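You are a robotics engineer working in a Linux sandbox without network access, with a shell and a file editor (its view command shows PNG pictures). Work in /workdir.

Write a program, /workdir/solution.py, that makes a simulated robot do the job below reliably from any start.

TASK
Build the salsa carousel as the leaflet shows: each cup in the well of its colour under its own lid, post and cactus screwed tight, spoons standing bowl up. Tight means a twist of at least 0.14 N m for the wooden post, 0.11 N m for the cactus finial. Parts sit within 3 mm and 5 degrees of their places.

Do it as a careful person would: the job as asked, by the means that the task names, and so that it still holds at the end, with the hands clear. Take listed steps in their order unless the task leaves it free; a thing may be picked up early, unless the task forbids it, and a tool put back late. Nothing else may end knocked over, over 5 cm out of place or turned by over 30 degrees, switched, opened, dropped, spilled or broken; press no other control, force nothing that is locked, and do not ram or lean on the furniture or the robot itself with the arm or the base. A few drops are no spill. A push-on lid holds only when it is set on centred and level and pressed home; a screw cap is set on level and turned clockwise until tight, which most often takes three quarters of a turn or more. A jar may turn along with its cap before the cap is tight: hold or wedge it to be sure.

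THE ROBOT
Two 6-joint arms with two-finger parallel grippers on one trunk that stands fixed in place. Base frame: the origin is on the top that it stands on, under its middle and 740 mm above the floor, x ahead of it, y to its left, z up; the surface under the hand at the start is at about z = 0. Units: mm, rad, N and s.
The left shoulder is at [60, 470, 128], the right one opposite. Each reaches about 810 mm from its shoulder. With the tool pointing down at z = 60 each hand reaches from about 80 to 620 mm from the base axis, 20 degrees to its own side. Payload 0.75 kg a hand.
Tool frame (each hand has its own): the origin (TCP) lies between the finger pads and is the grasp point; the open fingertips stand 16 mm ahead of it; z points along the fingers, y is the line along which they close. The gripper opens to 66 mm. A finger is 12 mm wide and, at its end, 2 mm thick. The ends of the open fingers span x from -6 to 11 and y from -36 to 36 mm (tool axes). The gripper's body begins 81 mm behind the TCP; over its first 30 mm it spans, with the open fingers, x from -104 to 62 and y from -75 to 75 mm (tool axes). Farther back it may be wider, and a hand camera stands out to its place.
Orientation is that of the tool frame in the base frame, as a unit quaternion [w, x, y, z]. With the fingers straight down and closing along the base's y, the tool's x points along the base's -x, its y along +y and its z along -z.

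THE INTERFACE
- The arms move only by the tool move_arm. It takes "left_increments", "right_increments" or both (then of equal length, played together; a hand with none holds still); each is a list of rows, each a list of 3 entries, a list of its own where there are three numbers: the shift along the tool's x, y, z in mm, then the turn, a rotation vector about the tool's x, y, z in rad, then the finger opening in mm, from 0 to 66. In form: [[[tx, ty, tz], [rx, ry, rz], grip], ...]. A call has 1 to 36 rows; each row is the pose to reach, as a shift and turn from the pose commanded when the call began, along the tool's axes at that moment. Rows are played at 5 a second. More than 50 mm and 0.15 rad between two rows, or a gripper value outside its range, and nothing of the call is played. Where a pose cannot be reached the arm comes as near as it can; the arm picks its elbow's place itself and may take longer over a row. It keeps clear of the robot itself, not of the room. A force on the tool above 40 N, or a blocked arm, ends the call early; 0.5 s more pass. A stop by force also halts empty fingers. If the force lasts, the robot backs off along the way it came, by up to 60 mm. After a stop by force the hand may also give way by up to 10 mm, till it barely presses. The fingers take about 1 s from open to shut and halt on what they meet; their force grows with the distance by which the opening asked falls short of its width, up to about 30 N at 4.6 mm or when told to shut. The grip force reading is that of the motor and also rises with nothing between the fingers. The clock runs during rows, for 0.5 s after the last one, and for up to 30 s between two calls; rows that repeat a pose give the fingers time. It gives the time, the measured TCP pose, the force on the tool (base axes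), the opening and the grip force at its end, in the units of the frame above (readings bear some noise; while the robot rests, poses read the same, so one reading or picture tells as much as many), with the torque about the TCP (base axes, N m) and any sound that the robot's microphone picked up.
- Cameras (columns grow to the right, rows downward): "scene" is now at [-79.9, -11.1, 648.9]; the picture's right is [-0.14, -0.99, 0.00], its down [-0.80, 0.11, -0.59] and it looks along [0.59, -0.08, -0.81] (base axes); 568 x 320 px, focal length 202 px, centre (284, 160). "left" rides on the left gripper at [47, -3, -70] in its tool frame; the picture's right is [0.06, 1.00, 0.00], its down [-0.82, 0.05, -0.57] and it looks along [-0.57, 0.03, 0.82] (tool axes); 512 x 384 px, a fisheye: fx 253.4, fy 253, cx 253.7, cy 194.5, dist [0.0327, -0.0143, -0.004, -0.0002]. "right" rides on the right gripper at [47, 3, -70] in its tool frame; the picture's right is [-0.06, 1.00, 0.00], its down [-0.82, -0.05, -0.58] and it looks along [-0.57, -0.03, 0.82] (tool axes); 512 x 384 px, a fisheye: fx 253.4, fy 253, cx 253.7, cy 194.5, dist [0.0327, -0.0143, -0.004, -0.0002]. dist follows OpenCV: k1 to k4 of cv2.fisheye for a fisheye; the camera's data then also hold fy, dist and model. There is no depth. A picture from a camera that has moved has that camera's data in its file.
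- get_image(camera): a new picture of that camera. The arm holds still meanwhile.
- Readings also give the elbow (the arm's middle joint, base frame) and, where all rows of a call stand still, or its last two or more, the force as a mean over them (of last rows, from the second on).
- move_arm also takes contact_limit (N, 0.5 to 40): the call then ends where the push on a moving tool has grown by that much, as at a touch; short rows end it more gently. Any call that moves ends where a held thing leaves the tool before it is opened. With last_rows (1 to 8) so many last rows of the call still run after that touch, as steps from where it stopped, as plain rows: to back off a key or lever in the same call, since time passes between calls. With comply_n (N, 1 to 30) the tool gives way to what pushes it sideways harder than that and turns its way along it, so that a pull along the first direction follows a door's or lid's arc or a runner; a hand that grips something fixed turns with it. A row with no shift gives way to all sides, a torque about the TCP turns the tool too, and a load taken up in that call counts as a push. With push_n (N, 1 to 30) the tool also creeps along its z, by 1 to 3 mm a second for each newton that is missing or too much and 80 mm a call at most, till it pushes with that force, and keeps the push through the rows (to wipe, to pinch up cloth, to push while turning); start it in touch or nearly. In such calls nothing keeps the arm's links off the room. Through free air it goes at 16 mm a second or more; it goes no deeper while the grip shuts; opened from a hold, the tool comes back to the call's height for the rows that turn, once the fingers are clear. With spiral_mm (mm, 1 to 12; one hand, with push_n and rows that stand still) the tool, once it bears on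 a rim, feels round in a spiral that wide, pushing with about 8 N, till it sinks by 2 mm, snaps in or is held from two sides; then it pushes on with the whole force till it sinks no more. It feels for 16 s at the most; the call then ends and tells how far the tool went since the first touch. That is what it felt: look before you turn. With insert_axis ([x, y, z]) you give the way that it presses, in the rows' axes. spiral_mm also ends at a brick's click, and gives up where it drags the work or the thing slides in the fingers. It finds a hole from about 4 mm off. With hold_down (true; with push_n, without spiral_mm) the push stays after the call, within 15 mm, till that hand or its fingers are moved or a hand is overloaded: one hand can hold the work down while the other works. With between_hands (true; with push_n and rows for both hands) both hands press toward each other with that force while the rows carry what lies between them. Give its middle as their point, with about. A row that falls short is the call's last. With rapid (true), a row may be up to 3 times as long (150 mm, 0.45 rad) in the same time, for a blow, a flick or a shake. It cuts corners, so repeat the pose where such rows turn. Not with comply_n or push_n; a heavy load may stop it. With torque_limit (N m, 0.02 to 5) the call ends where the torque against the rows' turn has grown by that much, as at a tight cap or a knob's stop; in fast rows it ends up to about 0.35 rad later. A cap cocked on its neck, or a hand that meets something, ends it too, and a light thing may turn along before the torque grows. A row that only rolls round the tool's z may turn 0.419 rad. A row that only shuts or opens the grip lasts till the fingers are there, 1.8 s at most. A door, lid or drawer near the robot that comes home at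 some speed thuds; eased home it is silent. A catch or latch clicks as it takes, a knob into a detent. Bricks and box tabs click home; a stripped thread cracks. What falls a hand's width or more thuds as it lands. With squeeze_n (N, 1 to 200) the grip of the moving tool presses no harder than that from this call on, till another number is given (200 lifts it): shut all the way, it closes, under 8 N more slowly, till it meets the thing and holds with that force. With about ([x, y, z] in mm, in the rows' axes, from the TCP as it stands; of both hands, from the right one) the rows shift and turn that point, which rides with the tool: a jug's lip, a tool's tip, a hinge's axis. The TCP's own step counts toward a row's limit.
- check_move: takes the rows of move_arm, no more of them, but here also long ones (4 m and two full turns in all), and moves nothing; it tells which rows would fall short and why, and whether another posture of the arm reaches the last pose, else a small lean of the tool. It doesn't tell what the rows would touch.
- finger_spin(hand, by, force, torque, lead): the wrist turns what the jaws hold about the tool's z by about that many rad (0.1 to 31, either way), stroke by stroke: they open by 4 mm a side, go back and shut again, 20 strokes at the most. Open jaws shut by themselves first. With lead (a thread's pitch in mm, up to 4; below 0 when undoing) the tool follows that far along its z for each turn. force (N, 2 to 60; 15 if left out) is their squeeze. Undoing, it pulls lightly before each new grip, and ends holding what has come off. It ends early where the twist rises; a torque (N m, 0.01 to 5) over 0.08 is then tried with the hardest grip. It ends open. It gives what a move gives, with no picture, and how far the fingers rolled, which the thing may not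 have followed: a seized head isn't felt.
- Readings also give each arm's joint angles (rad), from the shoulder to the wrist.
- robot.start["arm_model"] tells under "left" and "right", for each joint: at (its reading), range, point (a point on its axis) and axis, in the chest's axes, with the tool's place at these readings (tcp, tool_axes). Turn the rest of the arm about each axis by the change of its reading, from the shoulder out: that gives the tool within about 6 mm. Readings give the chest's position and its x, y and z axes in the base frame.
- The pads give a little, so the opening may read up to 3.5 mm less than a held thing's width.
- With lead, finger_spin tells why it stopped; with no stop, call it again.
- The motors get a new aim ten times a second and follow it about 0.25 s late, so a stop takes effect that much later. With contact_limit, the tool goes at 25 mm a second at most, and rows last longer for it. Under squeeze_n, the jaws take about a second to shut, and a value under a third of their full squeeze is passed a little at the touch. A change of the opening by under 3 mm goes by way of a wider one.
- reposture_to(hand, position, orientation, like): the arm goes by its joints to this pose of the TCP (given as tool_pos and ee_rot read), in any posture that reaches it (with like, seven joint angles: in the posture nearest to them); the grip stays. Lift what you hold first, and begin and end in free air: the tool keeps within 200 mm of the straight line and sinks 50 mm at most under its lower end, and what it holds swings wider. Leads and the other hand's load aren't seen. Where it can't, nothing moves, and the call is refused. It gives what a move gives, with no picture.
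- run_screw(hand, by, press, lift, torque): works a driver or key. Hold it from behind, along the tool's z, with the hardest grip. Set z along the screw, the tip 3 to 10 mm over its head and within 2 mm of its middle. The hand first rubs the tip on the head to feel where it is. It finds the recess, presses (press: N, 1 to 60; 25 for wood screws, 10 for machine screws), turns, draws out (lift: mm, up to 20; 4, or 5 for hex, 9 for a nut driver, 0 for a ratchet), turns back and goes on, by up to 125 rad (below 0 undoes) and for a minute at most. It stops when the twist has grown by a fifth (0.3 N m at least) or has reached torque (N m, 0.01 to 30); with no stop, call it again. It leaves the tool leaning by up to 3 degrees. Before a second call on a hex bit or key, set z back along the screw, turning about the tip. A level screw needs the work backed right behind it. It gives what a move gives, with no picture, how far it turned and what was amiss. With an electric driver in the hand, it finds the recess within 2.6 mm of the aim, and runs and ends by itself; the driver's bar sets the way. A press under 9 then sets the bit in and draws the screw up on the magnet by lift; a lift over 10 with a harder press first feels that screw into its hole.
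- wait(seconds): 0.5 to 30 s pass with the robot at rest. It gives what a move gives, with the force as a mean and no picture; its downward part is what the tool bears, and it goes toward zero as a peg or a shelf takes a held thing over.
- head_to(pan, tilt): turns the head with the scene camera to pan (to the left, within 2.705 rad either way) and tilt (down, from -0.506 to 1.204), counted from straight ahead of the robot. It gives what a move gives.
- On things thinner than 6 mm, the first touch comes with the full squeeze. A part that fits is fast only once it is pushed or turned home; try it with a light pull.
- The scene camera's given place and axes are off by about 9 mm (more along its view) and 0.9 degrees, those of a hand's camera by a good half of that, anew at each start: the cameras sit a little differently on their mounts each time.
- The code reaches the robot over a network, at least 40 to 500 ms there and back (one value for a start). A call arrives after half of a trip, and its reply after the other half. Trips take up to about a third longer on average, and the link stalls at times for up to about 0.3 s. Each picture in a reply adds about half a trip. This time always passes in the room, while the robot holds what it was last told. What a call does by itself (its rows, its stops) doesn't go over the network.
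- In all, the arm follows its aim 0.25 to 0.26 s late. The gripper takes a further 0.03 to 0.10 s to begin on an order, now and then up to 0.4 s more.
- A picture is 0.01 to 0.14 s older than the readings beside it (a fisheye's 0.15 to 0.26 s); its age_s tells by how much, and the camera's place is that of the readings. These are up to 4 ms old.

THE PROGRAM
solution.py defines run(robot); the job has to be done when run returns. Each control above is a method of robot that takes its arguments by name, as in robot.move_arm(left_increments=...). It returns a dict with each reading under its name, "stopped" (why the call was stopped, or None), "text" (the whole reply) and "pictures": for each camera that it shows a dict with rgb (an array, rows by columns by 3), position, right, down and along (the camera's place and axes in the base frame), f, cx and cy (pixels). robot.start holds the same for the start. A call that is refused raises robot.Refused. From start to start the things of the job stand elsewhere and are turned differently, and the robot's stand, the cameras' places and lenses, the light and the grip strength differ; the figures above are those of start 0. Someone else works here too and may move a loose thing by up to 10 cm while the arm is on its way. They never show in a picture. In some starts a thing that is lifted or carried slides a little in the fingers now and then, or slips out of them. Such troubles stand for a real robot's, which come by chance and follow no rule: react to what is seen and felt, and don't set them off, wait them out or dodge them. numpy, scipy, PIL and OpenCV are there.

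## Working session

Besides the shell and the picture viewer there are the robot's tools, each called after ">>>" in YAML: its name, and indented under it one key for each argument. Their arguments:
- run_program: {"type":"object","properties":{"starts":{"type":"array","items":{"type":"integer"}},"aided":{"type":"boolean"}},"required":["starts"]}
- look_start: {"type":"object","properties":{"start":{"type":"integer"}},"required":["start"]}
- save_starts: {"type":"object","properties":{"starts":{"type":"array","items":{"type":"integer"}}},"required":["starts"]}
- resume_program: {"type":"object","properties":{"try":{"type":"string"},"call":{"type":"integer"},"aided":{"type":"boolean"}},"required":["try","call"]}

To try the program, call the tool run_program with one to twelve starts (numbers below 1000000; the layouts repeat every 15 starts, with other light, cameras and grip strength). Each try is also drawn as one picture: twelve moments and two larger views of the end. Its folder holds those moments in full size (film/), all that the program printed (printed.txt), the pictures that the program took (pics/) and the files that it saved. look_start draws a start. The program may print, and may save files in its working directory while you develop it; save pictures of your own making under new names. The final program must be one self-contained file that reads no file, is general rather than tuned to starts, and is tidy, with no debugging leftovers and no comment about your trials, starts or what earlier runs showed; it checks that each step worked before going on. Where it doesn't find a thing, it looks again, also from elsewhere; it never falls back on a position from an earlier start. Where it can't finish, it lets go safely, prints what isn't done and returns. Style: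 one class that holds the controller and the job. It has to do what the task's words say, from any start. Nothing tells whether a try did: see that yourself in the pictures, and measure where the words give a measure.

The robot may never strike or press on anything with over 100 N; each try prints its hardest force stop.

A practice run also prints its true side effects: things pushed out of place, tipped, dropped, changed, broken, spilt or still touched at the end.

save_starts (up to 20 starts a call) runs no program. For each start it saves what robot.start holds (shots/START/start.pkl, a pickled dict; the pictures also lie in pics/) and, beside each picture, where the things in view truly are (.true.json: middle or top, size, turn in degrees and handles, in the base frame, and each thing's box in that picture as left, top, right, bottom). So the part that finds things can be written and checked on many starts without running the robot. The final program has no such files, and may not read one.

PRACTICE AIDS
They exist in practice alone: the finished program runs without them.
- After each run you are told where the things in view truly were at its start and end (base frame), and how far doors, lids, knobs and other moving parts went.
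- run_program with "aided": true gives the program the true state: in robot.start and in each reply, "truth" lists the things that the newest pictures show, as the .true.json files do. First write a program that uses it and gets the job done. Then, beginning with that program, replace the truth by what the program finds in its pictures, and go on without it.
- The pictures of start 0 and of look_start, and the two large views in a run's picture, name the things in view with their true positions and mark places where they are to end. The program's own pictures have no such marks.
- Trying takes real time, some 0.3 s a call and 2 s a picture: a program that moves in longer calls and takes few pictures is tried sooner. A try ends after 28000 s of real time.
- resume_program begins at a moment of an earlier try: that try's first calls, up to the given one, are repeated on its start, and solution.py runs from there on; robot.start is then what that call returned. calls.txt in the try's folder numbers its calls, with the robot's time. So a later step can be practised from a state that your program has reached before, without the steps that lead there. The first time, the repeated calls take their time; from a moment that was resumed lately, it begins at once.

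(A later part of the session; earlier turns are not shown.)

```bash
cd /workdir/dev; cat p2_vision.py p3_kin.py
```

```text
# ---------------------------------------------------------------------------------------------
# Vision. Things are found by matching drawn templates, and measured by fitting their edges.
# A scene is a list of (body, pose).

OPPONENT = np.array([[0.25, 0.25, 0.25], [0.71, -0.71, 0], [0.41, 0.41, -0.82]], np.float32)
RGB = np.array(list(COLOURS.values()), np.float32)
TABLE_LOW, TABLE_HIGH = np.array([-40, -620]), np.array([660, 650])


def tint(rgb):
    """Log brightness and two hues that hardly change with the light."""
    total = rgb.sum(-1, keepdims=True) + 40
    return np.concatenate([0.2 * np.log(total), rgb @ OPPONENT[1:].T * 2 / total], -1).astype(np.float32)


TINTS = tint(RGB) - tint(RGB[0])


def make_view(picture):
    rgb = np.asarray(picture["rgb"]).astype(np.float32)
    axes = rotation_of(np.stack([picture["right"], picture["down"], picture["along"]], 1))
    dist = picture["dist"] if picture.get("model") == "fisheye" else None
    unlit = cv2.morphologyEx((cv2.blur(rgb, (5, 5)).max(2) < 9).astype(np.uint8), cv2.MORPH_OPEN, np.ones((9, 9)))
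    return SimpleNamespace(
        pose=pose(picture["position"], axes), rgb=rgb, dist=dist, blind=cv2.dilate(unlit, np.ones((11, 11))) > 0,
        focal=np.array([picture["f"], picture.get("fy", picture["f"])]), centre=np.array([picture["cx"], picture["cy"]]))


def fisheye_stretch(dist, angle):
    square = angle * angle
    return 1 + square * (dist[0] + square * (dist[1] + square * (dist[2] + square * dist[3])))


def project(view, points):
    local = (points - view.pose[:3, 3]) @ view.pose[:3, :3]
    if view.dist is None:
        return view.centre + view.focal * local[..., :2] / np.maximum(local[..., 2:], 1e-3)
    radius = np.hypot(local[..., :1], local[..., 1:2]) + 1e-9
    angle = np.minimum(np.arctan2(radius, local[..., 2:]), 1.6)
    return view.centre + view.focal * local[..., :2] / radius * angle * fisheye_stretch(view.dist, angle)


def rays(view, pixels):
    plane = (np.asarray(pixels, float) - view.centre) / view.focal
    radius = np.hypot(plane[..., :1], plane[..., 1:]) + 1e-12
    angle = np.arctan(radius) if view.dist is None else np.minimum(radius, 1.6)
    for _ in range(0 if view.dist is None else 3):
        angle = np.minimum(radius / fisheye_stretch(view.dist, angle), 1.6)
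    return np.concatenate([plane * np.sin(angle) / radius, np.cos(angle)], -1) @ view.pose[:3, :3].T


def at_height(view, pixels, height):
    direction, eye = rays(view, pixels), view.pose[:3, 3]
    return eye + direction * (height - eye[2]) / np.minimum(direction[..., 2:], -1e-3)


def on_table(points):
    return ((points[..., :2] > TABLE_LOW) & (points[..., :2] < TABLE_HIGH)).all(-1)


def pixel_grid(left, top, columns, rows, step):
    return np.stack(np.meshgrid(left + step * np.arange(columns), top + step * np.arange(rows)), -1)


def visible(view, pixels):
    rows, columns = view.blind.shape
    x, y = pixels[..., 0], pixels[..., 1]
    blind = view.blind[np.clip(y, 0, rows - 1).astype(int), np.clip(x, 0, columns - 1).astype(int)]
    return (x > 2) & (x < columns - 3) & (y > 2) & (y < rows - 3) & ~blind


def blind_out(view, points, margin):
    """Leaves the hull of these points out of every measurement."""
    ahead = points[(points - view.pose[:3, 3]) @ view.pose[:3, 2] > 5]
    if len(ahead) > 2:
        mask = np.zeros(view.blind.shape, np.uint8)
        hull = cv2.convexHull(np.clip(project(view, ahead), -3000, 3000).round().astype(np.int32))
        view.blind = view.blind | (cv2.dilate(cv2.fillConvexPoly(mask, hull, 1), np.ones((2 * margin + 1,) * 2)) > 0)


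def develop(view):
    """Evens out the light and the colour cast, taking the bare table as grey."""
    small, (rows, columns) = view.rgb[2::4, 2::4], view.blind.shape
    places, hue = at_height(view, pixel_grid(2, 2, small.shape[1], small.shape[0], 4), 0), tint(small)
    bare = on_table(places) & ~view.blind[2::4, 2::4] & (np.hypot(hue[..., 1], hue[..., 2]) < 0.12)
    if bare.sum() < 100:
        bare = ~view.blind[2::4, 2::4]
    bare &= small.sum(2) > 0.55 * np.percentile(small.sum(2)[bare], 70)
    view.rgb = view.rgb * (RGB[0] / np.maximum(np.median(small[bare], 0), 20))
    view.image, hue = view.rgb @ OPPONENT.T, tint(view.rgb[2::4, 2::4])
    weight = (bare & (np.hypot(hue[..., 1], hue[..., 2]) < 0.05)).astype(np.float32)
    _, patches, details, _ = cv2.connectedComponentsWithStats(cv2.erode(weight, np.ones((2, 2))).astype(np.uint8))
    wide = (patches > 0) & (details[patches, cv2.CC_STAT_AREA] > 60)
    view.table = cv2.convexHull(np.vstack([places[wide][:, :2], view.pose[:2, 3]]).astype(np.float32))
    ground = cv2.GaussianBlur((hue - tint(RGB[0])) * weight[..., None], (0, 0), 5)
    ground /= cv2.GaussianBlur(weight, (0, 0), 5)[..., None] + 0.02
    view.tint = (tint(view.rgb) - tint(RGB[0]) - cv2.resize(ground, (columns, rows))) * ~view.blind[..., None]
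    smooth = cv2.GaussianBlur(view.image, (0, 0), 1.0)
    view.slope = np.stack(np.gradient(smooth, axis=(1, 0)), 2) * ~view.blind[..., None, None]


def on_bare_table(view, point):
    return cv2.pointPolygonTest(view.table, (float(point[0]), float(point[1])), True) > -15


def hit_piece(piece, origin, directions):
    """Distance along each ray to the piece and the material there, in the piece's frame."""
    with np.errstate(all="ignore"):
        if piece.outline is None:
            planes = np.stack([(-piece.half - origin) / directions, (piece.half - origin) / directions])
            enter, leave = planes.min(0).max(1), planes.max(0).min(1)
            return np.where((enter < leave) & (enter > 0), enter, np.inf), np.full(len(enter), piece.material)
        (r0, z0), (r1, z1), rise = piece.outline[:-1].T, piece.outline[1:].T, directions[:, 2:]
        slope = (r1 - r0) / np.where(z0 == z1, 1, z1 - z0)
        radius = r0 + slope * (origin[2] - z0)
        flat, across = (directions[:, :2] ** 2).sum(1)[:, None], (directions[:, :2] @ origin[:2])[:, None]
        a, b = flat - (slope * rise) ** 2, across - radius * slope * rise
        root = np.sqrt(b * b - a * (origin[:2] @ origin[:2] - radius ** 2))
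        depth = np.full(a.shape, np.inf)
        for t in ((-b - root) / a, (-b + root) / a):
            height = origin[2] + t * rise
            depth = np.where((t > 0) & (t < depth) & ((height - z0) * (height - z1) <= 0), t, depth)
        t = (z0 - origin[2]) / rise
        r = np.sqrt(origin[:2] @ origin[:2] + 2 * t * across + t * t * flat)
        depth = np.where(z0 == z1, np.where((t > 0) & ((r - r0) * (r - r1) <= 0), t, np.inf), depth)
    return depth.min(1), piece.material[depth.argmin(1)]


def cast(view, pixels, scene):
    """The material, the number of the body and its distance at each pixel."""
    eye, directions = view.pose[:3, 3], rays(view, pixels.reshape(-1, 2))
    depth = np.full(len(directions), np.inf)
    material, owner = np.zeros(len(depth), int), np.full(len(depth), -1)

    def passing(chosen, centre, radius):
        offset = centre - eye
        return chosen[offset @ offset - (directions[chosen] @ offset) ** 2 < radius ** 2]

    for number, (body, where) in enumerate(scene):
        near = passing(np.arange(len(depth)), apply(where, body.middle), body.bound)
        for piece in body.pieces if len(near) else ():
            frame = where @ piece.pose
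            hits = passing(near, frame[:3, 3], np.linalg.norm(piece.half))
            if len(hits):
                found, made_of = hit_piece(piece, (eye - frame[:3, 3]) @ frame[:3, :3], directions[hits] @ frame[:3, :3])
                closer = found < depth[hits]
                hits = hits[closer]
                depth[hits], material[hits], owner[hits] = found[closer], made_of[closer], number
    return [array.reshape(pixels.shape[:-1]) for array in (material, owner, depth)]


def line_points(start, end, step):
    count = int(np.clip(np.linalg.norm(end - start) / step + 0.7, 1, 60))
    return start + ((np.arange(count) + 0.5) / count)[:, None] * (end - start), np.tile(unit(end - start), (count, 1))


def piece_contour(piece, eye, step):
    """Runs of points, with their tangents, where a piece may show an edge."""
    if piece.outline is None:
        corners = np.array(list(product((-1, 1), repeat=3)))
        return [line_points(a * piece.half, b * piece.half, step)
                for a, b in combinations(corners, 2) if (a != b).sum() == 1]
    runs = []
    for radius, height in piece.outline[piece.outline[:, 0] > 0]:
        angles = np.linspace(0, 2 * np.pi, int(np.clip(2 * np.pi * radius / step, 12, 160)), endpoint=False)
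        outward = np.stack([np.cos(angles), np.sin(angles), 0 * angles], 1)
        runs.append((radius * outward + height * UP, outward[:, [1, 0, 2]] * [-1, 1, 0]))
    for (r0, z0), (r1, z1) in zip(piece.outline[:-1], piece.outline[1:]):
        cosine = (r0 + (r1 - r0) * (eye[2] - z0) / (z1 - z0)) / (np.hypot(*eye[:2]) + 1e-9) if z0 != z1 else 1
        for side in (-1, 1) if abs(cosine) < 1 else ():
            outward = level(heading(eye) + side * np.arccos(cosine))
            runs.append(line_points(r0 * outward + z0 * UP, r1 * outward + z1 * UP, step))
    return runs


def edge_normals(view, points, tangents):
    pixels = project(view, points)
    along = unit(project(view, points + 0.05 * tangents) - pixels)
    return pixels, along[:, ::-1] * [1, -1]


def body_edges(view, body, where, others):
    """The edges that a body should show, each with the step in colour across it."""
    eye, points, tangents = view.pose[:3, 3], [], []
    step = min(np.linalg.norm(apply(where, body.middle) - eye) * 4 / view.focal[0], body.bound / 6)
    for piece in body.pieces:
        for run, along in piece_contour(piece, apply(inverse(where @ piece.pose), eye), step):
            points.append(apply(piece.pose, run))
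            tangents.append(along @ piece.pose[:3, :3].T)
    points = np.vstack(points)
    pixels, normals = edge_normals(view, apply(where, points), np.vstack(tangents) @ where[:3, :3].T)
    seen = visible(view, pixels)
    points, pixels, normals = points[seen], pixels[seen], normals[seen]
    material, owner, depth = cast(view, np.stack([pixels - 0.15 * normals, pixels + 0.15 * normals]),
                                  [(body, where), *others])
    contrast = (RGB[material[1]] - RGB[material[0]]) @ OPPONENT.T
    distance = np.linalg.norm(apply(where, points) - eye, axis=1)
    real = ((np.linalg.norm(contrast, axis=1) > 18) & (material != MATERIAL["mixed"]).all(0)
            & (np.where(owner == 0, depth, np.inf).min(0) < np.inf) & (depth.min(0) > distance - 6))
    return SimpleNamespace(points=points[real], normals=normals[real], contrast=unit(contrast[real]))


def seek_edges(view, pixels, edges, reach):
    """How far along each normal the likeliest edge lies, and how strong it is."""
    pitch = 0.5 if reach < 5 else 1.0
    offsets = np.arange(-reach - 2 * pitch, reach + 2.01 * pitch, pitch)
    line = pixels[:, None] + offsets[None, :, None] * edges.normals[:, None]
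    profile = 0
    for aside in (-1, 0, 1):
        where = (line + aside * (edges.normals[:, None, ::-1] * [-1, 1])).astype(np.float32)
        profile = profile + cv2.remap(view.image, where, None, cv2.INTER_CUBIC, borderMode=cv2.BORDER_REPLICATE) / 3
    slope = (profile[:, 2:] - profile[:, :-2]) / (2 * pitch)
    strength = np.maximum(np.einsum("nkc,nc->nk", slope, edges.contrast), 0) ** 2 / (np.linalg.norm(slope, axis=2) + 1e-6)
    before, at, after = strength[:, :-2], strength[:, 1:-1], strength[:, 2:]
    score = at * ((at >= after) & (at > before) & visible(view, line[:, 2:-2])) * np.exp(-0.5 * (offsets[2:-2] / reach) ** 2)
    best = np.arange(len(pixels)), score.argmax(1)
    curve = np.minimum(before[best] - 2 * at[best] + after[best], -1e-6)
    return offsets[2:-2][best[1]] + 0.5 * pitch * np.clip((before[best] - after[best]) / curve, -1, 1), score[best]


def pixel_jacobian(view, points, about):
    """The pixels of some points, and how a twist about a point moves them."""
    pixels = project(view, points)
    shift = np.stack([project(view, points + 0.01 * axis) - pixels for axis in np.eye(3)], 2) * 100
    return pixels, np.concatenate([shift, np.cross((points - about)[:, None], shift)], 2)


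def best_shift(view, pixels, edges, spread):
    """The shift in the picture, likely under this spread, at which the edges show best."""
    reach = int(min(3 * np.sqrt(spread.diagonal().max()), 44) / 2) + 1
    shifts = pixel_grid(-2 * reach, -2 * reach, 2 * reach + 1, 2 * reach + 1, 2).reshape(-1, 2)
    few = slice(None, None, len(pixels) // 90 + 1)
    spots = np.clip(pixels[few].round().astype(int) + shifts[:, None], 0, np.array(view.blind.shape[::-1]) - 1)
    slope = np.einsum("snac,na->snc", view.slope[spots[..., 1], spots[..., 0]], edges.normals[few].astype(np.float32))
    match = (slope * edges.contrast[few]).sum(2) / (np.linalg.norm(slope, axis=2) + 4)
    return shifts[np.argmax(match.mean(1) - 0.006 * (shifts @ np.linalg.inv(spread) * shifts).sum(1))]


def fit_pose(view, find_edges, where, spread, coarse=(7,)):
    """Fits a pose, known to within this covariance of its twist, to the edges in the picture.

    Gives the pose, the information that the picture holds on it, and the share of edges that showed.
    """
    first, edges, prior = where, find_edges(where), np.linalg.inv(spread)
    result = SimpleNamespace(pose=where, information=None, share=0.0)
    if len(edges.points) < 12:
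        return result
    pixels, jacobian = pixel_jacobian(view, apply(where, edges.points), where[:3, 3])
    mean = jacobian.mean(0)
    blur, reaches = mean @ spread @ mean.T + 0.25 * np.eye(2), (4, 2.5, 2)
    if blur.diagonal().max() > 3:
        where = twisted(where, spread @ mean.T @ np.linalg.solve(blur, best_shift(view, pixels, edges, blur)))
        reaches = (*coarse, *reaches)
    for reach in reaches:
        if reach > 2 and where is not first:
            edges = find_edges(where)
        if len(edges.points) < 12:
            return result
        pixels = project(view, apply(where, edges.points))
        offsets, strength = seek_edges(view, pixels, edges, reach)
        target, trust = pixels + offsets[:, None] * edges.normals, np.clip(strength / 3 - 1, 0, 1)
        for scale in (reach / 2, reach / 3, reach / 4):
            pixels, jacobian = pixel_jacobian(view, apply(where, edges.points), where[:3, 3])
            jacobian, miss = np.einsum("na,nak->nk", edges.normals, jacobian), ((target - pixels) * edges.normals).sum(1)
            weight = trust / (1 + (miss / scale) ** 2) / (2 * scale) ** 2
            information, pull = jacobian.T @ (jacobian * weight[:, None]), jacobian.T @ (weight * miss)
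            step = np.linalg.solve(information + prior, pull - prior @ twist_between(first, where))
            where = twisted(where, step)
    return SimpleNamespace(pose=where, information=information, pull=pull - information @ step,
                           share=np.mean((trust > 0.5) & (abs(miss) < 1.2)))


def colour_spots(view, colour, size, height, count):
    """Places on the table, at this height, that show the most of a colour."""
    wanted = TINTS[MATERIAL[colour]]
    along = view.tint @ wanted / (wanted @ wanted)
    astray = np.linalg.norm(view.tint - along[..., None] * wanted, axis=2) / np.linalg.norm(wanted)
    likeness = (np.clip(np.minimum(along, 1) - 1.5 * astray, 0, 1) * ~view.blind).astype(np.float32)
    columns, rows = (TABLE_HIGH - TABLE_LOW) // 3
    grid = np.dstack([pixel_grid(*TABLE_LOW, columns, rows, 3), np.full((rows, columns), height)])
    plan = cv2.remap(likeness, project(view, grid).astype(np.float32), None, cv2.INTER_LINEAR)
    plan = cv2.GaussianBlur(plan, (0, 0), size / 6)
    peaks = (plan == cv2.dilate(plan, np.ones((int(size / 3) * 2 + 1,) * 2))) & (plan > 0.02)
    return [spot for spot in grid[peaks][np.argsort(-plan[peaks])] if on_bare_table(view, spot)][:count]


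def match_template(view, scene, reach):
    """Slides a drawing of the scene over the picture, up to reach mm. Gives the best score and shift."""
    body, where = scene[0]
    centre = apply(where, body.middle)
    corners = project(view, np.vstack([apply(place, shape.points) for shape, place in scene]))
    step = max(1, int(np.ptp(corners, axis=0).max() / 30))
    if step > 14:
        return 0.0, np.zeros(3)
    left, top = np.floor(corners.min(0)) - 5 * step
    columns, rows = (np.ptp(corners, axis=0) / step).astype(int) + 11
    material, owner, _ = cast(view, pixel_grid(left - step / 4, top - step / 4, 2 * columns, 2 * rows, step / 2), scene)
    drawing = cv2.GaussianBlur(cv2.resize(TINTS[material], (columns, rows), interpolation=cv2.INTER_AREA), (0, 0), 0.6)
    support = sum(cv2.dilate((owner[::2, ::2] >= 0).astype(np.float32), np.ones((size, size))) for size in (5, 11)) / 2
    slack = int(np.clip(reach * view.focal[0] / np.linalg.norm(centre - view.pose[:3, 3]) / step, 2, 40))
    fine = pixel_grid(left - (slack + 0.25) * step, top - (slack + 0.25) * step,
                      2 * (columns + 2 * slack), 2 * (rows + 2 * slack), step / 2).astype(np.float32)
    patch, shown = (cv2.resize(layer, None, fx=0.5, fy=0.5, interpolation=cv2.INTER_AREA) for layer in (
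        cv2.remap(view.tint, fine, None, cv2.INTER_LINEAR), visible(view, fine).astype(np.float32)))
    energy = (cv2.matchTemplate((patch ** 2).sum(2), support, cv2.TM_CCORR)
              + cv2.matchTemplate(0.4 + 0.6 * shown, (drawing ** 2).sum(2), cv2.TM_CCORR))
    score = 2 * cv2.matchTemplate(patch * shown[..., None], drawing, cv2.TM_CCORR) / (energy + 1e-6)
    _, best, _, spot = cv2.minMaxLoc(score)
    return best, at_height(view, project(view, centre) + (np.array(spot) - slack) * step, centre[2]) - centre

# ---------------------------------------------------------------------------------------------
# Arm kinematics. An error vector describes how the true arm differs from the one that is read.

JOINTS = [0, 1, 3, 4, 5, 6]
OFFSETS, SAG, BASE, LINKS, WRIST, DRIFT = (
    slice(0, 6), slice(6, 9), slice(9, 15), slice(15, 21), slice(21, 27), slice(27, 33))
DRIFT_SIGMA = np.r_[[0.4] * 3, [0.002] * 3]
ERROR_SIGMA = np.r_[0.015, 0.02, 0.02, 0.045, 0.045, 0.045, [0.008] * 3, 5, 5, 3, [0.008] * 3, [2.0] * 6,
                    1, 1, 2, [0.005] * 3, DRIFT_SIGMA]
NO_ERROR = np.zeros(len(ERROR_SIGMA))
STRIDE = np.repeat([36.0, 0.13], 3)  # The usual shift and turn of one row.
DOWN = np.diag([-1.0, 1.0, -1.0])


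def make_chain(model, chest):
    """The arm with all its joints at zero, where it stands straight up."""
    chain = SimpleNamespace(
        points=np.array(model["point"], float)[JOINTS] + chest, axes=unit(np.array(model["axis"], float)[JOINTS]),
        tool=pose(np.array(model["tcp"]) + chest, rotation_of(np.array(model["tool_axes"]).T)),
        limits=np.array(model["range"])[JOINTS])
    chain.tool, chain.points, chain.axes = forward(chain, -np.array(model["at"])[JOINTS])
    return chain


def forward(chain, joints, error=NO_ERROR):
    """Tool pose, joint points and joint axes at these joint angles."""
    angles, shoulder = joints + error[OFFSETS], chain.points[1]
    upper, fore = np.sin(joints[1]), np.sin(joints[1] + joints[2])
    angles[[1, 2, 4]] += error[SAG] * [upper + fore, fore, np.sin(joints[1] + joints[2] + joints[4])]
    rotation = turn(error[BASE][3:])
    shift = error[BASE][:3] + shoulder - rotation @ shoulder
    points, axes = np.empty((6, 3)), np.empty((6, 3))
    for j in range(6):
        if j in (2, 3):
            shift = shift + rotation @ error[LINKS][3 * j - 6:3 * j - 3]
        points[j], axes[j] = rotation @ chain.points[j] + shift, rotation @ chain.axes[j]
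        rotation = rotation @ turn(chain.axes[j] * angles[j])
        shift = points[j] - rotation @ chain.points[j]
    tool = pose(shift, rotation) @ chain.tool @ pose(error[WRIST][:3], turn(error[WRIST][3:]))
    return twisted(tool, error[DRIFT]), points, axes


def ideal_joints(chain, target):
    """Joint angles of a flawless arm, elbow up and wrist bent down, or None out of reach."""
    shoulder, elbow, wrist = chain.points[[1, 2, 4]]
    upper, fore = np.linalg.norm(elbow - shoulder), np.linalg.norm(wrist - elbow)
    reach = apply(target @ inverse(chain.tool), wrist) - shoulder
    bend = (reach @ reach - upper ** 2 - fore ** 2) / (2 * upper * fore)
    if abs(bend) >= 1:
        return None
    bend = np.arccos(bend)
    lean = np.arctan2(np.hypot(*reach[:2]), reach[2]) - np.arctan2(fore * np.sin(bend), upper + fore * np.cos(bend))
    hand = (turn_z(heading(reach)) @ turn([0, lean + bend, 0])).T @ target[:3, :3] @ chain.tool[:3, :3].T
    crook = np.arctan2(*(elbow - shoulder)[[0, 2]])
    sense = np.sign(chain.axes[:, 2])
    return np.array([sense[0] * heading(reach), lean - crook, bend + crook, sense[3] * heading(hand[:, 2]),
                     np.arccos(np.clip(hand[2, 2], -1, 1)), sense[5] * np.arctan2(hand[2, 1], -hand[2, 0])])


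def solve_joints(chain, target, error=NO_ERROR, rounds=3):
    """Joint readings at which the true tool is at the target, or None."""
    aim, joints = target, ideal_joints(chain, target)
    for _ in range(rounds):
        if joints is None:
            return None
        aim = aim @ inverse(forward(chain, joints, error)[0]) @ target
        joints = ideal_joints(chain, aim)
    inside = joints is not None and (joints > chain.limits[:, 0] + 0.03).all() and (joints < chain.limits[:, 1] - 0.03).all()
    return joints if inside and joints[2] > 0.36 and joints[4] > 0.2 else None


def friction_lag(joints):
    """How far friction holds each joint behind its command. At the shoulder that grows with the reach."""
    reach = 305 * np.sin(joints[1] + 0.2) + 300 * np.sin(joints[1] + joints[2])
    return np.array([1.6, 2 + 0.023 * abs(reach), 7.3, 1.6, 2.5, 1.6]) / 1000


def refine_joints(chain, joints, tool, joint_sigma, turn_sigma):
    """Sharpens rounded joint readings by a reading of the tool's pose."""
    expected, points, axes = forward(chain, joints)
    jacobian = np.hstack([np.cross(axes, expected[:3, 3] - points), axes]).T
    noise = np.diag(np.repeat([0.1, turn_sigma], 3) ** 2) / joint_sigma ** 2
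    return joints + jacobian.T @ np.linalg.solve(jacobian @ jacobian.T + noise, twist_between(expected, tool))


def error_jacobian(chain, joints, error):
    tool = forward(chain, joints, error)[0]
    return np.stack([twist_between(tool, forward(chain, joints, error + step)[0]) / step.max()
                     for step in np.diag(ERROR_SIGMA * 1e-3)], 1)


def strides(start, end, stride=STRIDE):
    return np.linalg.norm((twist_between(start, end) / stride).reshape(2, 3), axis=1).max()


def eased(length):
    """Fractions of a way that is this many full steps long, starting and ending gently."""
    time = np.linspace(0, 1, int(np.ceil(1.25 * length + min(length, 1.0))) + 1)[1:]
    return np.where(time < 0.2, time ** 2 / 0.32, np.where(time > 0.8, 1 - (1 - time) ** 2 / 0.32, (time - 0.1) / 0.8))


# ---------------------------------------------------------------------------------------------
# The gripper's shape, and clearances.

PAD = np.array([3.7, 0.0, 13.0])  # Where a thing is held: the middle of the pads, just behind their tips.
MAX_OPENING = 66.0
FINGER_OUTLINE = [((8.7, 1.67, 16), (19.4, 25.4, -38), 22), ((-1.2, 0, 16), (-27, 7.1, -55), 26),
                  ((8.7, 0, 16), (-1.2, 0, 16), 8), ((2.3, 1.8, -2.2), (-16.2, 7, -54), 16),
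                  ((2.3, 1.8, -2.2), (10.4, 5.9, -42.5), 10)]
FINGER_HULLS = [[(8.7, 0, 16), (-1.2, 0, 16), (8.7, 1.7, 16), (-30, 7.5, -63), (19.4, 25.4, -38), (19.4, 5, -38),
                 (15, 26, -63)],
                [(x, y, z) for x, z in ((20, -40), (28, -46), (31, -54), (28, -62), (22, -81), (-35, -81), (-30, -63))
                 for y in (6.5, 29)]]
FINGER = np.array([(x, y, 16 - back, 0.05 * back) for back in (0, 4, 8, 13, 19, 26, 34, 43, 54, 66, 80)
                   for x in np.linspace(-1.2 - 0.36 * back, 8.7 + (0.2 if back < 55 else 0.3) * back, 3)
                   for y in (0.1 * back, min(1.7 + 0.44 * back, 29))])
PALM = np.array([(x, y, z, 16) for x in np.linspace(-94, 52, 8) for y in np.linspace(-65, 65, 7)
                 for z in (-91, -120, -150) if z == -91 or x in (-94, 52) or abs(y) == 65]
                + [(47, 0, -76, 18), (0, 0, -190, 50)])
MAST = make_body(rod(52, 0, 45, "iron"), rod(28, 0, 400, "iron", (5, 0, 30), turn([0, -0.36, 0])))
ARM_BASE = make_body(rod(108, 0, 20, "iron"), rod(72, 20, 90, "iron"), rod(55, 90, 170, "iron"),
                     slab((110, 110, 80), "iron", (-130, 0, 40)))
HAND = make_body(slab((170, 150, 80), "iron", (-21, 0, -121)), slab((60, 120, 97), "iron", (0, 0, -32)),
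                 rod(50, -240, -160, "iron"))
LINK = make_body(rod(42, -40, 345, "iron"))
TABLE = make_body(slab((2000, 2000, 20), "table", (0, 0, -10)))


def on_fingers(points, opening):
    """Points on one shut finger, repeated on both fingers at this opening."""
    points = np.array(points, float)
    points[:, 1] += opening / 2
    mirrored = points.copy()
    mirrored[:, 1] *= -1
    return [points, mirrored]


def finger_edges(view, tool, opening):
    runs = [(start + np.linspace(0.05, 0.75, count)[:, None] * np.subtract(end, start), np.subtract(end, start))
            for start, end, count in FINGER_OUTLINE]
    points = np.vstack(on_fingers(np.vstack([run for run, _ in runs]), opening))
    tangents = np.vstack(on_fingers(np.vstack([np.tile(unit(along), (len(run), 1)) for run, along in runs]), 0))
    inside = np.repeat(np.vstack(on_fingers([(-1, 4.9, -33)], opening)), len(points) // 2, 0)
    pixels, normals = edge_normals(view, apply(tool, points), tangents @ tool[:3, :3].T)
    normals *= np.sign(((pixels - project(view, apply(tool, inside))) * normals).sum(1))[:, None]
    return SimpleNamespace(points=points, normals=normals, contrast=np.tile([1.0, 0, 0], (len(points), 1)))


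def hand_balls(opening):
    """Balls (x, y, z, radius) that fill the gripper."""
    return np.vstack([*on_fingers(FINGER, min(opening, MAX_OPENING)), PALM])


def make_solids(scene):
    pieces = [(piece, where @ piece.pose) for body, where in scene for piece in body.pieces]
    return SimpleNamespace(frames=np.array([frame for _, frame in pieces]), half=np.array([p.half for p, _ in pieces]),
                           turned=np.array([piece.outline is not None for piece, _ in pieces]))


def distances(solids, points):
    """The distance from each point to the nearest solid, where that is under 60 mm."""
    centres, reach = solids.frames[:, :3, 3], np.einsum("mij,mj->mi", abs(solids.frames[:, :3, :3]), solids.half) + 60
    near = ((centres + reach > points.min(0)) & (centres - reach < points.max(0))).all(1)
    local = abs((points - centres[near, None]) @ solids.frames[near, :3, :3])
    beyond, turned = local - solids.half[near, None], solids.turned[near]
    beyond[turned, :, 0] = np.hypot(local[turned, :, 0], local[turned, :, 1]) - solids.half[near][turned, :1]
    beyond[turned, :, 1] = -1e3
    return (np.linalg.norm(np.maximum(beyond, 0), axis=2) + np.minimum(beyond.max(2), 0)).min(0, initial=60)
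```

```bash
cd /workdir/dev; cat p4_parts.py
```

```text
# ---------------------------------------------------------------------------------------------
# The things on the table, and how they are held. Angles here are in degrees.

ROUND = range(0, 360, 15)
TILTS = (0, 12, -12, 24, -24, 36, -36, 48, -48, 60, -60, 75, -75, 90, -90)
FROM_BEHIND = ((0, 0, -60), (0, 0, -24))
ON_TABLE = np.array([1, 1, 0, 0, 0, 0.0])
ANYWHERE = np.array([1, 1, 1, 0.02, 0.02, 0.02])
HEAD_ANGLES = [(0, 1.0), (0.6, 1.0), (-0.6, 1.0), (0, 0.8), (0, 1.2)]
TRAVEL_ROOM = 24.0
SCREW_REACH = 546.0  # How far from its shoulder an upright hand can still turn the cactus.
STAGES = ("ring", "turntable", "collar", "cup", "lid", "post", "cactus", "spoon")


def grip(height, width, tilts, azimuths=ROUND, way=FROM_BEHIND, pad=PAD, axis=np.eye(4), opening=None):
    """A family of grasps with the pads at this height on an axis. The way in is given in the tool's axes."""
    return SimpleNamespace(centre=axis @ pose(height * UP), width=width, tilts=tilts, azimuths=azimuths, way=way,
                           pad=np.array(pad), opening=opening or min(width + 20, MAX_OPENING))


def screw_grips(height, width, azimuths):
    """Upright grasps, entered from the side, in which the wrist's roll alone turns the thing."""
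    return [grip(height, width, (0,), azimuths, ((50 * side, 0, -20), (22 * side, 0, -10)), (0, 0, PAD[2]), opening=62)
            for side in (1, -1)]


def grasp_pose(family, azimuth, tilt):
    return family.centre @ pose(rotation=spin(azimuth)[:3, :3] @ turn([0, -np.radians(tilt), 0]) @ DOWN) @ pose(-family.pad)


def spin(degrees, centre=(0, 0, 0)):
    """A turn about an upright axis."""
    return pose(centre, turn_z(np.radians(degrees))) @ pose(-np.array(centre))


def approach(tool, way, lift=0.0):
    """A tool pose, the poses by which the fingers come and go, and the pose that much higher."""
    return [tool, *[tool @ pose(step) for step in way], *([pose(lift * UP) @ tool] if lift else [])]


CRANK_GRIPS = [grip(17, 21, TILTS[:11], (60, 75, 90, 105, 120, 240, 255, 270, 285, 300), axis=socket, opening=34)
               for socket in SOCKETS]
DRAG_GRIPS = [grip(32, 12, TILTS[:7], way=((0, 0, -80), (0, 0, -45)))]


def describe(name, body, colour, yaws=(0,), pitches=(), grips=(), host=None, seats=(), entry=0.0, spins=ROUND,
             twist=0.0, screw_grips=()):
    """Yaws: upright turns that look different. Pitches: ways to lie. Seats: its places on its host, which it
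    enters from that far above, turned by any of the spins. Twist: what makes it tight, in N m."""
    return dict(locals())


def inventory():
    """The things in the order in which they are looked for."""
    half_turn = range(0, 180, 15)
    yield describe("turntable", turntable_body(), "wood", ROUND, (), [grip(21, 36, TILTS[:5])], "foot", [pose(22 * UP)], 55)
    yield describe("foot", FOOT, "iron")
    yield describe("rack", RACK, "pine", half_turn)
    yield describe("peg block", PEG_BLOCK, "pine", half_turn)
    yield describe("leaflet", leaflet_body(), "print", range(-20, 21, 5))
    for colour, well in zip(WELL_COLOURS, WELLS):
        yield describe(f"{colour} lid", lid_body(colour), colour, (0,), (140,), [grip(20, 14, TILTS)],
                       f"{colour} cup", [pose(41.8 * UP)], 5)
        yield describe(f"{colour} cup", cup_body(colour), colour, (0,), (90,), [grip(35, 55.4, TILTS)],
                       "turntable", [pose(well)], 5)
    yield describe("cactus", cactus_body(), "green", half_turn, (90,),
                   [grip(42, 15.6, TILTS, (0, 180)), grip(42, 47.4, TILTS, (90, 270))], "post", [pose(74.5 * UP)], 9,
                   twist=0.11, screw_grips=screw_grips(6.5, 22, (0, 12, -12, 180, 192, 168)))
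    yield describe("post", POST, "wood", (0,), (90,), [grip(58, 23, TILTS[:7]), grip(48, 23, TILTS[7:])],
                   "foot", [pose(65 * UP)], 12, twist=0.14, screw_grips=screw_grips(36, 23, ROUND))
    for name, body, colour, width, height in (("ring", RING, "white", 54, 14), ("collar", COLLAR, "brass", 28, 56)):
        yield describe(name, body, colour, (0,), (), [grip(4.7, width, TILTS[:1]), grip(6.5, width, TILTS[1:5])],
                       "foot", [pose(height * UP)], 77 - height)
    for ordinal in ("first", "second", "third", "fourth"):
        yield describe(f"{ordinal} spoon", SPOON, "teal", half_turn[::3], (90,), [grip(52, 10.8, TILTS[5:])],
                       "turntable", SOCKETS, 24, (0, 180))


def stances(thing, fallen):
    """Poses in which a thing can rest on the table."""
    options = [spin(yaw) for yaw in thing.marker.yaws]
    if fallen:
        options += [spin(yaw) @ pose(rotation=turn([np.radians(pitch), 0, 0])) for pitch in thing.pitches for yaw in ROUND]
    return [pose(-apply(option, thing.body.points)[:, 2].min() * UP) @ option for option in options]
```

```bash
cd /workdir/dev; cat p5_est.py
```

```text
class CarouselBuilder:
    """Keeps one joint estimate of arms, cameras and things, and builds the carousel by it.

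    The estimate is a tree of nodes with a common covariance. A node's parent is the table (None),
    the arm that carries it or the thing that it sits on.
    """

    def __init__(self, robot):
        self.robot, self.nodes, self.covariance = robot, [], np.zeros((0, 0))
        self.neck = self.add_node("neck", None, np.eye(4), np.zeros(6))
        self.head = self.add_node("scene", self.neck, np.eye(4), [6, 6, 9, 0.01, 0.01, 0.01])
        self.arms = [self.add_arm(name, robot.start) for name in ("left", "right")]
        self.things = {details["name"]: self.add_thing(details) for details in inventory()}
        self.spoons = [thing for thing in self.things.values() if thing.body is SPOON]
        self.dice, self.setbacks = np.random.default_rng(0), 0
        self.read(robot.start)

    # ----- The estimate

    def add_node(self, name, parent, relative, sigma, chain=None, **details):
        first = len(self.covariance)
        self.covariance = block_diag(self.covariance, np.diag(np.square(sigma)))
        self.nodes.append(SimpleNamespace(name=name, parent=parent, relative=relative, chain=chain,
                                          slots=slice(first, len(self.covariance)), **details))
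        return self.nodes[-1]

    def add_arm(self, name, start):
        model = start["arm_model"][name]
        chain, joints = make_chain(model, np.array(start["chest position"])), np.array(model["at"])[JOINTS]
        arm = self.add_node(name, None, forward(chain, joints)[0], ERROR_SIGMA, chain, error=NO_ERROR.copy(),
                            joints=joints, command=joints, expected=joints, sense=np.zeros(6), opening=MAX_OPENING,
                            held=None, family=None, view=None, jacobian=None)
        arm.mount = inverse(arm.relative) @ make_view(start["pictures"][name]).pose
        arm.camera = self.add_node(name, arm, arm.mount, [5, 5, 5, 0.008, 0.008, 0.008])
        return arm

    def add_thing(self, details):
        thing = self.add_node(parent=None, relative=np.eye(4), sigma=np.zeros(6), found=False, confirmed=False, seen=None,
                              seat=None, tight=False, refuted=[], origin=None, **details)
        thing.marker = thing
        return thing

    def place(self, node):
        return np.eye(4) if node is None else self.place(node.parent) @ node.relative

    def lineage(self, node):
        return [] if node is None else [node, *self.lineage(node.parent)]

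    def sensitivity(self, node, other):
        """How errors in the estimate move a node against another, as a twist about the first."""
        about, jacobian = self.place(node)[:3, 3], np.zeros((6, len(self.covariance)))
        for sign, link in [(1, link) for link in self.lineage(node)] + [(-1, link) for link in self.lineage(other)]:
            where = self.place(link)
            if link.chain and link.jacobian is None:
                link.jacobian = error_jacobian(link.chain, link.joints, link.error)
            own = link.jacobian if link.chain else np.kron(np.eye(2), where[:3, :3])
            jacobian[:, link.slots] += sign * np.vstack([own[:3] - skew(about - where[:3, 3]) @ own[3:], own[3:]])
        return jacobian

    def spread(self, node, other):
        jacobian = self.sensitivity(node, other)
        return jacobian @ self.covariance @ jacobian.T

    def tie(self, node, other, measured, information, pull=0):
        """Iterated Kalman update by a measured pose of one node in the frame of another."""
        total = np.zeros(len(self.covariance))
        for _ in range(2):
            jacobian = self.sensitivity(node, other)
            miss = twist_between(self.place(node), self.place(other) @ measured) + jacobian @ total
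            cross = self.covariance @ jacobian.T
            gain = cross @ np.linalg.inv(np.eye(6) + information @ jacobian @ cross)
            step = gain @ (information @ miss + pull) - total
            total += step
            for each in self.nodes:
                if each.chain:
                    each.error = each.error + step[each.slots]
                    each.relative = forward(each.chain, each.joints, each.error)[0]
                    each.jacobian = each.jacobian if abs(step[each.slots][OFFSETS]).max() < 0.003 else None
                else:
                    each.relative = each.relative @ pose(step[each.slots][:3], turn(step[each.slots][3:]))
        self.covariance -= gain @ information @ cross.T
        self.covariance = (self.covariance + self.covariance.T) / 2

    def attach(self, node, parent):
        where, change = self.place(node), np.eye(len(self.covariance))
        change[node.slots] = np.kron(np.eye(2), where[:3, :3].T) @ self.sensitivity(node, parent)
        node.parent, node.relative = parent, inverse(self.place(parent)) @ where
        self.covariance = change @ self.covariance @ change.T

    def loosen(self, node, sigma, frame=None):
        """Allows for a movement of the node by about this twist, in a frame's axes or else the base's."""
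        if node.chain:
            slots, effect = slice(node.slots.start + DRIFT.start, node.slots.stop), np.eye(6)
        else:
            frame = inverse(self.place(node)) @ (pose(self.place(node)[:3, 3]) if frame is None else frame)
            slots, effect = node.slots, np.kron(np.eye(2), frame[:3, :3])
            effect[:3, 3:] = skew(frame[:3, 3]) @ frame[:3, :3]
        self.covariance[slots, slots] += effect @ np.diag(np.square(sigma)) @ effect.T

    def put(self, thing, parent, relative, sigma):
        """Forgets all that was known about where a thing is."""
        self.covariance[thing.slots], self.covariance[:, thing.slots] = 0, 0
        thing.parent, thing.relative, thing.found, thing.confirmed = parent, relative, True, False
        self.loosen(thing, sigma)

    def set_joints(self, arm, joints):
        """The arm's small, unmodelled error fades and builds up anew as it moves."""
        moved = twist_between(arm.relative, forward(arm.chain, joints, arm.error)[0])
        kept = np.exp(-np.linalg.norm(moved * [1, 1, 1, 150, 150, 150]) / 150)
        drift = slice(arm.slots.start + DRIFT.start, arm.slots.stop)
        arm.error[DRIFT] *= kept
        self.covariance[drift] *= kept
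        self.covariance[:, drift] *= kept
        self.loosen(arm, DRIFT_SIGMA * np.sqrt(1 - kept ** 2))
        arm.joints, arm.relative = joints, forward(arm.chain, joints, arm.error)[0]
        arm.jacobian = arm.jacobian if kept > 0.98 else None

    def read(self, reply):
        for arm in self.arms:
            rotation = Rotation.from_quat(np.roll(reply[f"{arm.name}_ee_rot"], -1)).as_matrix()
            self.set_joints(arm, refine_joints(arm.chain, np.array(reply[f"{arm.name}_joint angles"])[JOINTS],
                                               pose(reply[f"{arm.name}_tool_pos"], rotation), 0.00035, 0.001))
            arm.width = reply[f"{arm.name}_gripper_width"]
        return reply

    def scene(self, but=()):
        return [(thing.body, self.place(thing)) for thing in self.things.values() if thing.found and thing not in but]

    def limbs(self, arm):
        points = forward(arm.chain, arm.joints, arm.error)[1]
        return [(HAND, arm.relative), *[(LINK, pose(points[a], align(UP, unit(points[b] - points[a]))))
                                        for a, b in ((1, 2), (2, 4))]]

    def stands(self):
        return [(MAST, np.eye(4)), *[(ARM_BASE, pose(arm.chain.points[0] * [1, 1, 0])) for arm in self.arms]]

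    # ----- Looking

    def photograph(self, arm=None):
        """A picture by an arm's camera, or by the head's, with the robot left out of it."""
        camera = arm.camera if arm else self.head
        view = make_view(self.robot.get_image(camera=camera.name)["pictures"][camera.name])
        if arm:
            self.set_joints(arm, refine_joints(arm.chain, arm.joints, view.pose @ inverse(arm.mount), 0.003, 0.0002))
        else:
            self.neck.relative = view.pose
        view.camera, view.pose = camera, self.place(camera)
        for hull in FINGER_HULLS if arm else ():
            for finger in on_fingers(hull, arm.width):
                blind_out(view, apply(arm.relative, finger), 3)
        for body, where in self.stands() + [limb for other in self.arms if other is not arm for limb in self.limbs(other)]:
            for piece in body.pieces:
                blind_out(view, apply(where, rim_points(piece)), 1)
        develop(view)
        return view

    def fit_fingers(self, arm):
        view = make_view(self.robot.get_image(camera=arm.name)["pictures"][arm.name])
        develop(view)
        view.pose = self.place(arm.camera)
        spread = self.spread(arm, arm.camera) + np.diag([0.3] * 3 + [0.002] * 3) ** 2
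        fits = [fit_pose(view, lambda where: finger_edges(view, where, arm.width), arm.relative @ pose(guess), spread,
                         coarse) for guess in product([0], (-6, 0, 6), (-10, 0, 10)) for coarse in ((7,), (18, 12, 7))]
        return max(fits, key=lambda fit: fit.share)

    def calibrate_camera(self, arm):
        """Finds how the camera sits on the hand, once the fingers' outline agrees at two openings."""
        mounts = []
        for number, opening in enumerate((66, 36, 52, 28, 60, 42, 66, 32)):
            if number > 2:
                self.travel(arm, self.parking(arm) + [0, 0, 0, 0, 0.4, (number - 5) * 0.9])
            self.play(arm, [], opening, rests=4)
            fit = self.fit_fingers(arm)
            if fit.share > 0.5:
                mounts.append(inverse(fit.pose) @ self.place(arm.camera))
                if any(np.linalg.norm((mount - mounts[-1])[:3, 3]) < 1 for mount in mounts[:-1]):
                    self.accept(arm, arm.camera, fit, np.diag([0.15] * 3 + [0.002] * 3) ** 2)
                    return
        raise RuntimeError(f"the {arm.name} camera does not make out the fingers")

    def accept(self, node, camera, fit, floor):
        """Takes a fitted pose into the estimate, trusting it no further than the shapes are true."""
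        damping = np.linalg.inv(np.eye(6) + fit.information @ floor)
        information, pull = damping @ fit.information, damping @ fit.pull
        measured, miss = inverse(self.place(camera)) @ fit.pose, twist_between(self.place(node), fit.pose)
        surprise = miss @ np.linalg.solve(np.eye(6) + information @ self.spread(node, camera), information @ miss)
        if surprise > 25 and not node.chain:
            resting = node.parent is None and self.place(node)[2, 2] > 0.99
            self.loosen(node, abs(miss) * ([1, 1, 0, 0, 0, 1] if resting else 1))
            if camera.parent.chain and node.parent is not camera.parent:
                self.loosen(camera.parent, 2 * DRIFT_SIGMA)
        self.tie(node, camera, measured, information, pull)
        return surprise

    def observe(self, view, thing, doubt=1.0):
        """Measures a thing where it should be, give or take doubt mm. None if it is not in view."""
        view.pose, where = self.place(view.camera), self.place(thing)
        sight = apply(where, thing.body.middle) - view.pose[:3, 3]
        pixel, along = np.linalg.norm(sight) / view.focal[0], np.outer(unit(sight), unit(sight))
        if visible(view, project(view, apply(where, thing.body.points))).mean() < 0.2:
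            return None
        spread = self.spread(thing, view.camera) + np.diag(np.repeat([doubt, 0.02 * doubt], 3)) ** 2
        blur = np.sqrt(np.linalg.eigvalsh((np.eye(3) - along) @ spread[:3, :3] @ (np.eye(3) - along))[-1])
        if blur > 6 * pixel and unit(sight)[2] < -0.4 and thing.parent not in self.arms:
            score, shift = match_template(view, self.with_riders(thing, where), 3 * blur)
            if score < 0.45:
                return False
            where = pose(shift) @ where
            known = block_diag((4 * pixel) ** 2 * (np.eye(3) + 15 * along), np.eye(3))
            spread = np.linalg.inv(np.linalg.inv(spread) + np.linalg.inv(known))
        others = self.scene(but=[thing])
        fit = fit_pose(view, lambda at: body_edges(view, thing.body, at, others), where, spread)
        if fit.information is None:
            return None
        if fit.share < 0.5:
            return False
        coarseness = 0.25 * pixel / thing.body.bound
        self.accept(thing, view.camera, fit, block_diag(
            (0.1 + 0.3 * pixel) ** 2 * np.eye(3) + (coarseness + 0.003) ** 2 * sight @ sight * along,
            (coarseness + 0.004) ** 2 * np.eye(3)))
        thing.confirmed |= view.camera is not self.head
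        return True

    def with_riders(self, thing, where):
        """The thing at this pose, with all that sits on it."""
        change = where @ inverse(self.place(thing))
        return [(thing.body, where)] + [(other.body, change @ self.place(other)) for other in self.things.values()
                                        if thing in self.lineage(other.parent)]

    def look(self, arm, *wanted):
        """Measures all that is near a hand's camera. Tells whether the wanted things are where they should be."""
        view = self.photograph(arm)
        sizes = {name: thing.body.bound / np.linalg.norm(apply(self.place(thing), thing.body.middle) - view.pose[:3, 3])
                 for name, thing in self.things.items() if thing.found and name != "leaflet"}
        for name in sorted(sizes, key=sizes.get, reverse=True):
            thing = self.things[name]
            near = np.linalg.norm(self.place(thing)[:3, 3] - view.pose[:3, 3]) < (300 if thing.confirmed else 400)
            thing.seen = self.observe(view, thing) if near or thing in wanted else None
        for thing in wanted:
            thing.seen = thing.seen or self.observe(view, thing, 5.0)
        arm.view = view
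        return all(thing.seen for thing in wanted)

    def search(self, view, thing, fallen=True, least=0.5):
        """Looks for a thing all over the table, except where other things are known to be."""
        view = copy(view)
        for other in self.things.values():
            if other.found and thing not in self.lineage(other):
                for piece in other.body.pieces:
                    blind_out(view, apply(self.place(other), rim_points(piece)), 0)
        marker, options = thing.marker, stances(thing, fallen)
        best, middle = (least, None), apply(inverse(self.place(thing)) @ self.place(marker), marker.body.middle)
        for spot in colour_spots(view, marker.colour, min(thing.body.bound, 60), min(middle[2], 100), 5 + 15 // len(options)):
            for stance in options:
                where, shift = pose((spot - apply(stance, middle)) * [1, 1, 0]) @ stance, None
                for reach in (0.8 * thing.body.bound, 40):
                    if shift is None or np.linalg.norm(shift) > 40:
                        score, shift = match_template(view, self.with_riders(thing, where), reach)
                        where = pose(shift) @ where
                score -= 0.04 * (stance[2, 2] < 0.9) + 0.3 * any(strides(where, each, [25] * 3 + [9] * 3) < 1
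                                                                 for each in thing.refuted)
                if score > best[0] and on_bare_table(view, apply(where, middle)):
                    best = score, where
        if best[1] is None:
            return False
        where = pose(match_template(view, self.with_riders(thing, best[1]), 10)[1]) @ best[1]
        upright = where[2, 2] > 0.99
        yaw = 0.01 if upright and len(marker.yaws) == 1 else 0.2
        self.put(thing, None, where, [20, 20, 0.1, 0.001, 0.001, yaw] if upright else [20, 20, 2, 0.12, 0.12, yaw])
        thing.score = best[0]
        return True

    def survey(self):
        """Finds the things with the head's camera, from several angles if need be."""
        for spoon, hole in zip(self.spoons, RACK_HOLES):
            self.put(spoon, self.things["rack"], hole, [0.5, 0.5, 0.5, 0.03, 0.03, 0.1])
            spoon.found = False
        for pan, tilt in HEAD_ANGLES:
            missing = [thing for thing in self.things.values() if not thing.found and thing not in self.spoons]
            if not missing:
                break
            self.read(self.robot.head_to(pan=pan, tilt=tilt))
            view = self.photograph()
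            for least, thing in product((0.75, 0.5, 0.35), missing):
                if not thing.found and self.search(view, thing, thing.name in ("post", "cactus"),
                                                   0.4 if thing.name == "leaflet" else least):
                    self.observe(view, thing, 0.0)
                for spoon in self.spoons:
                    spoon.found = self.things["rack"].found
```

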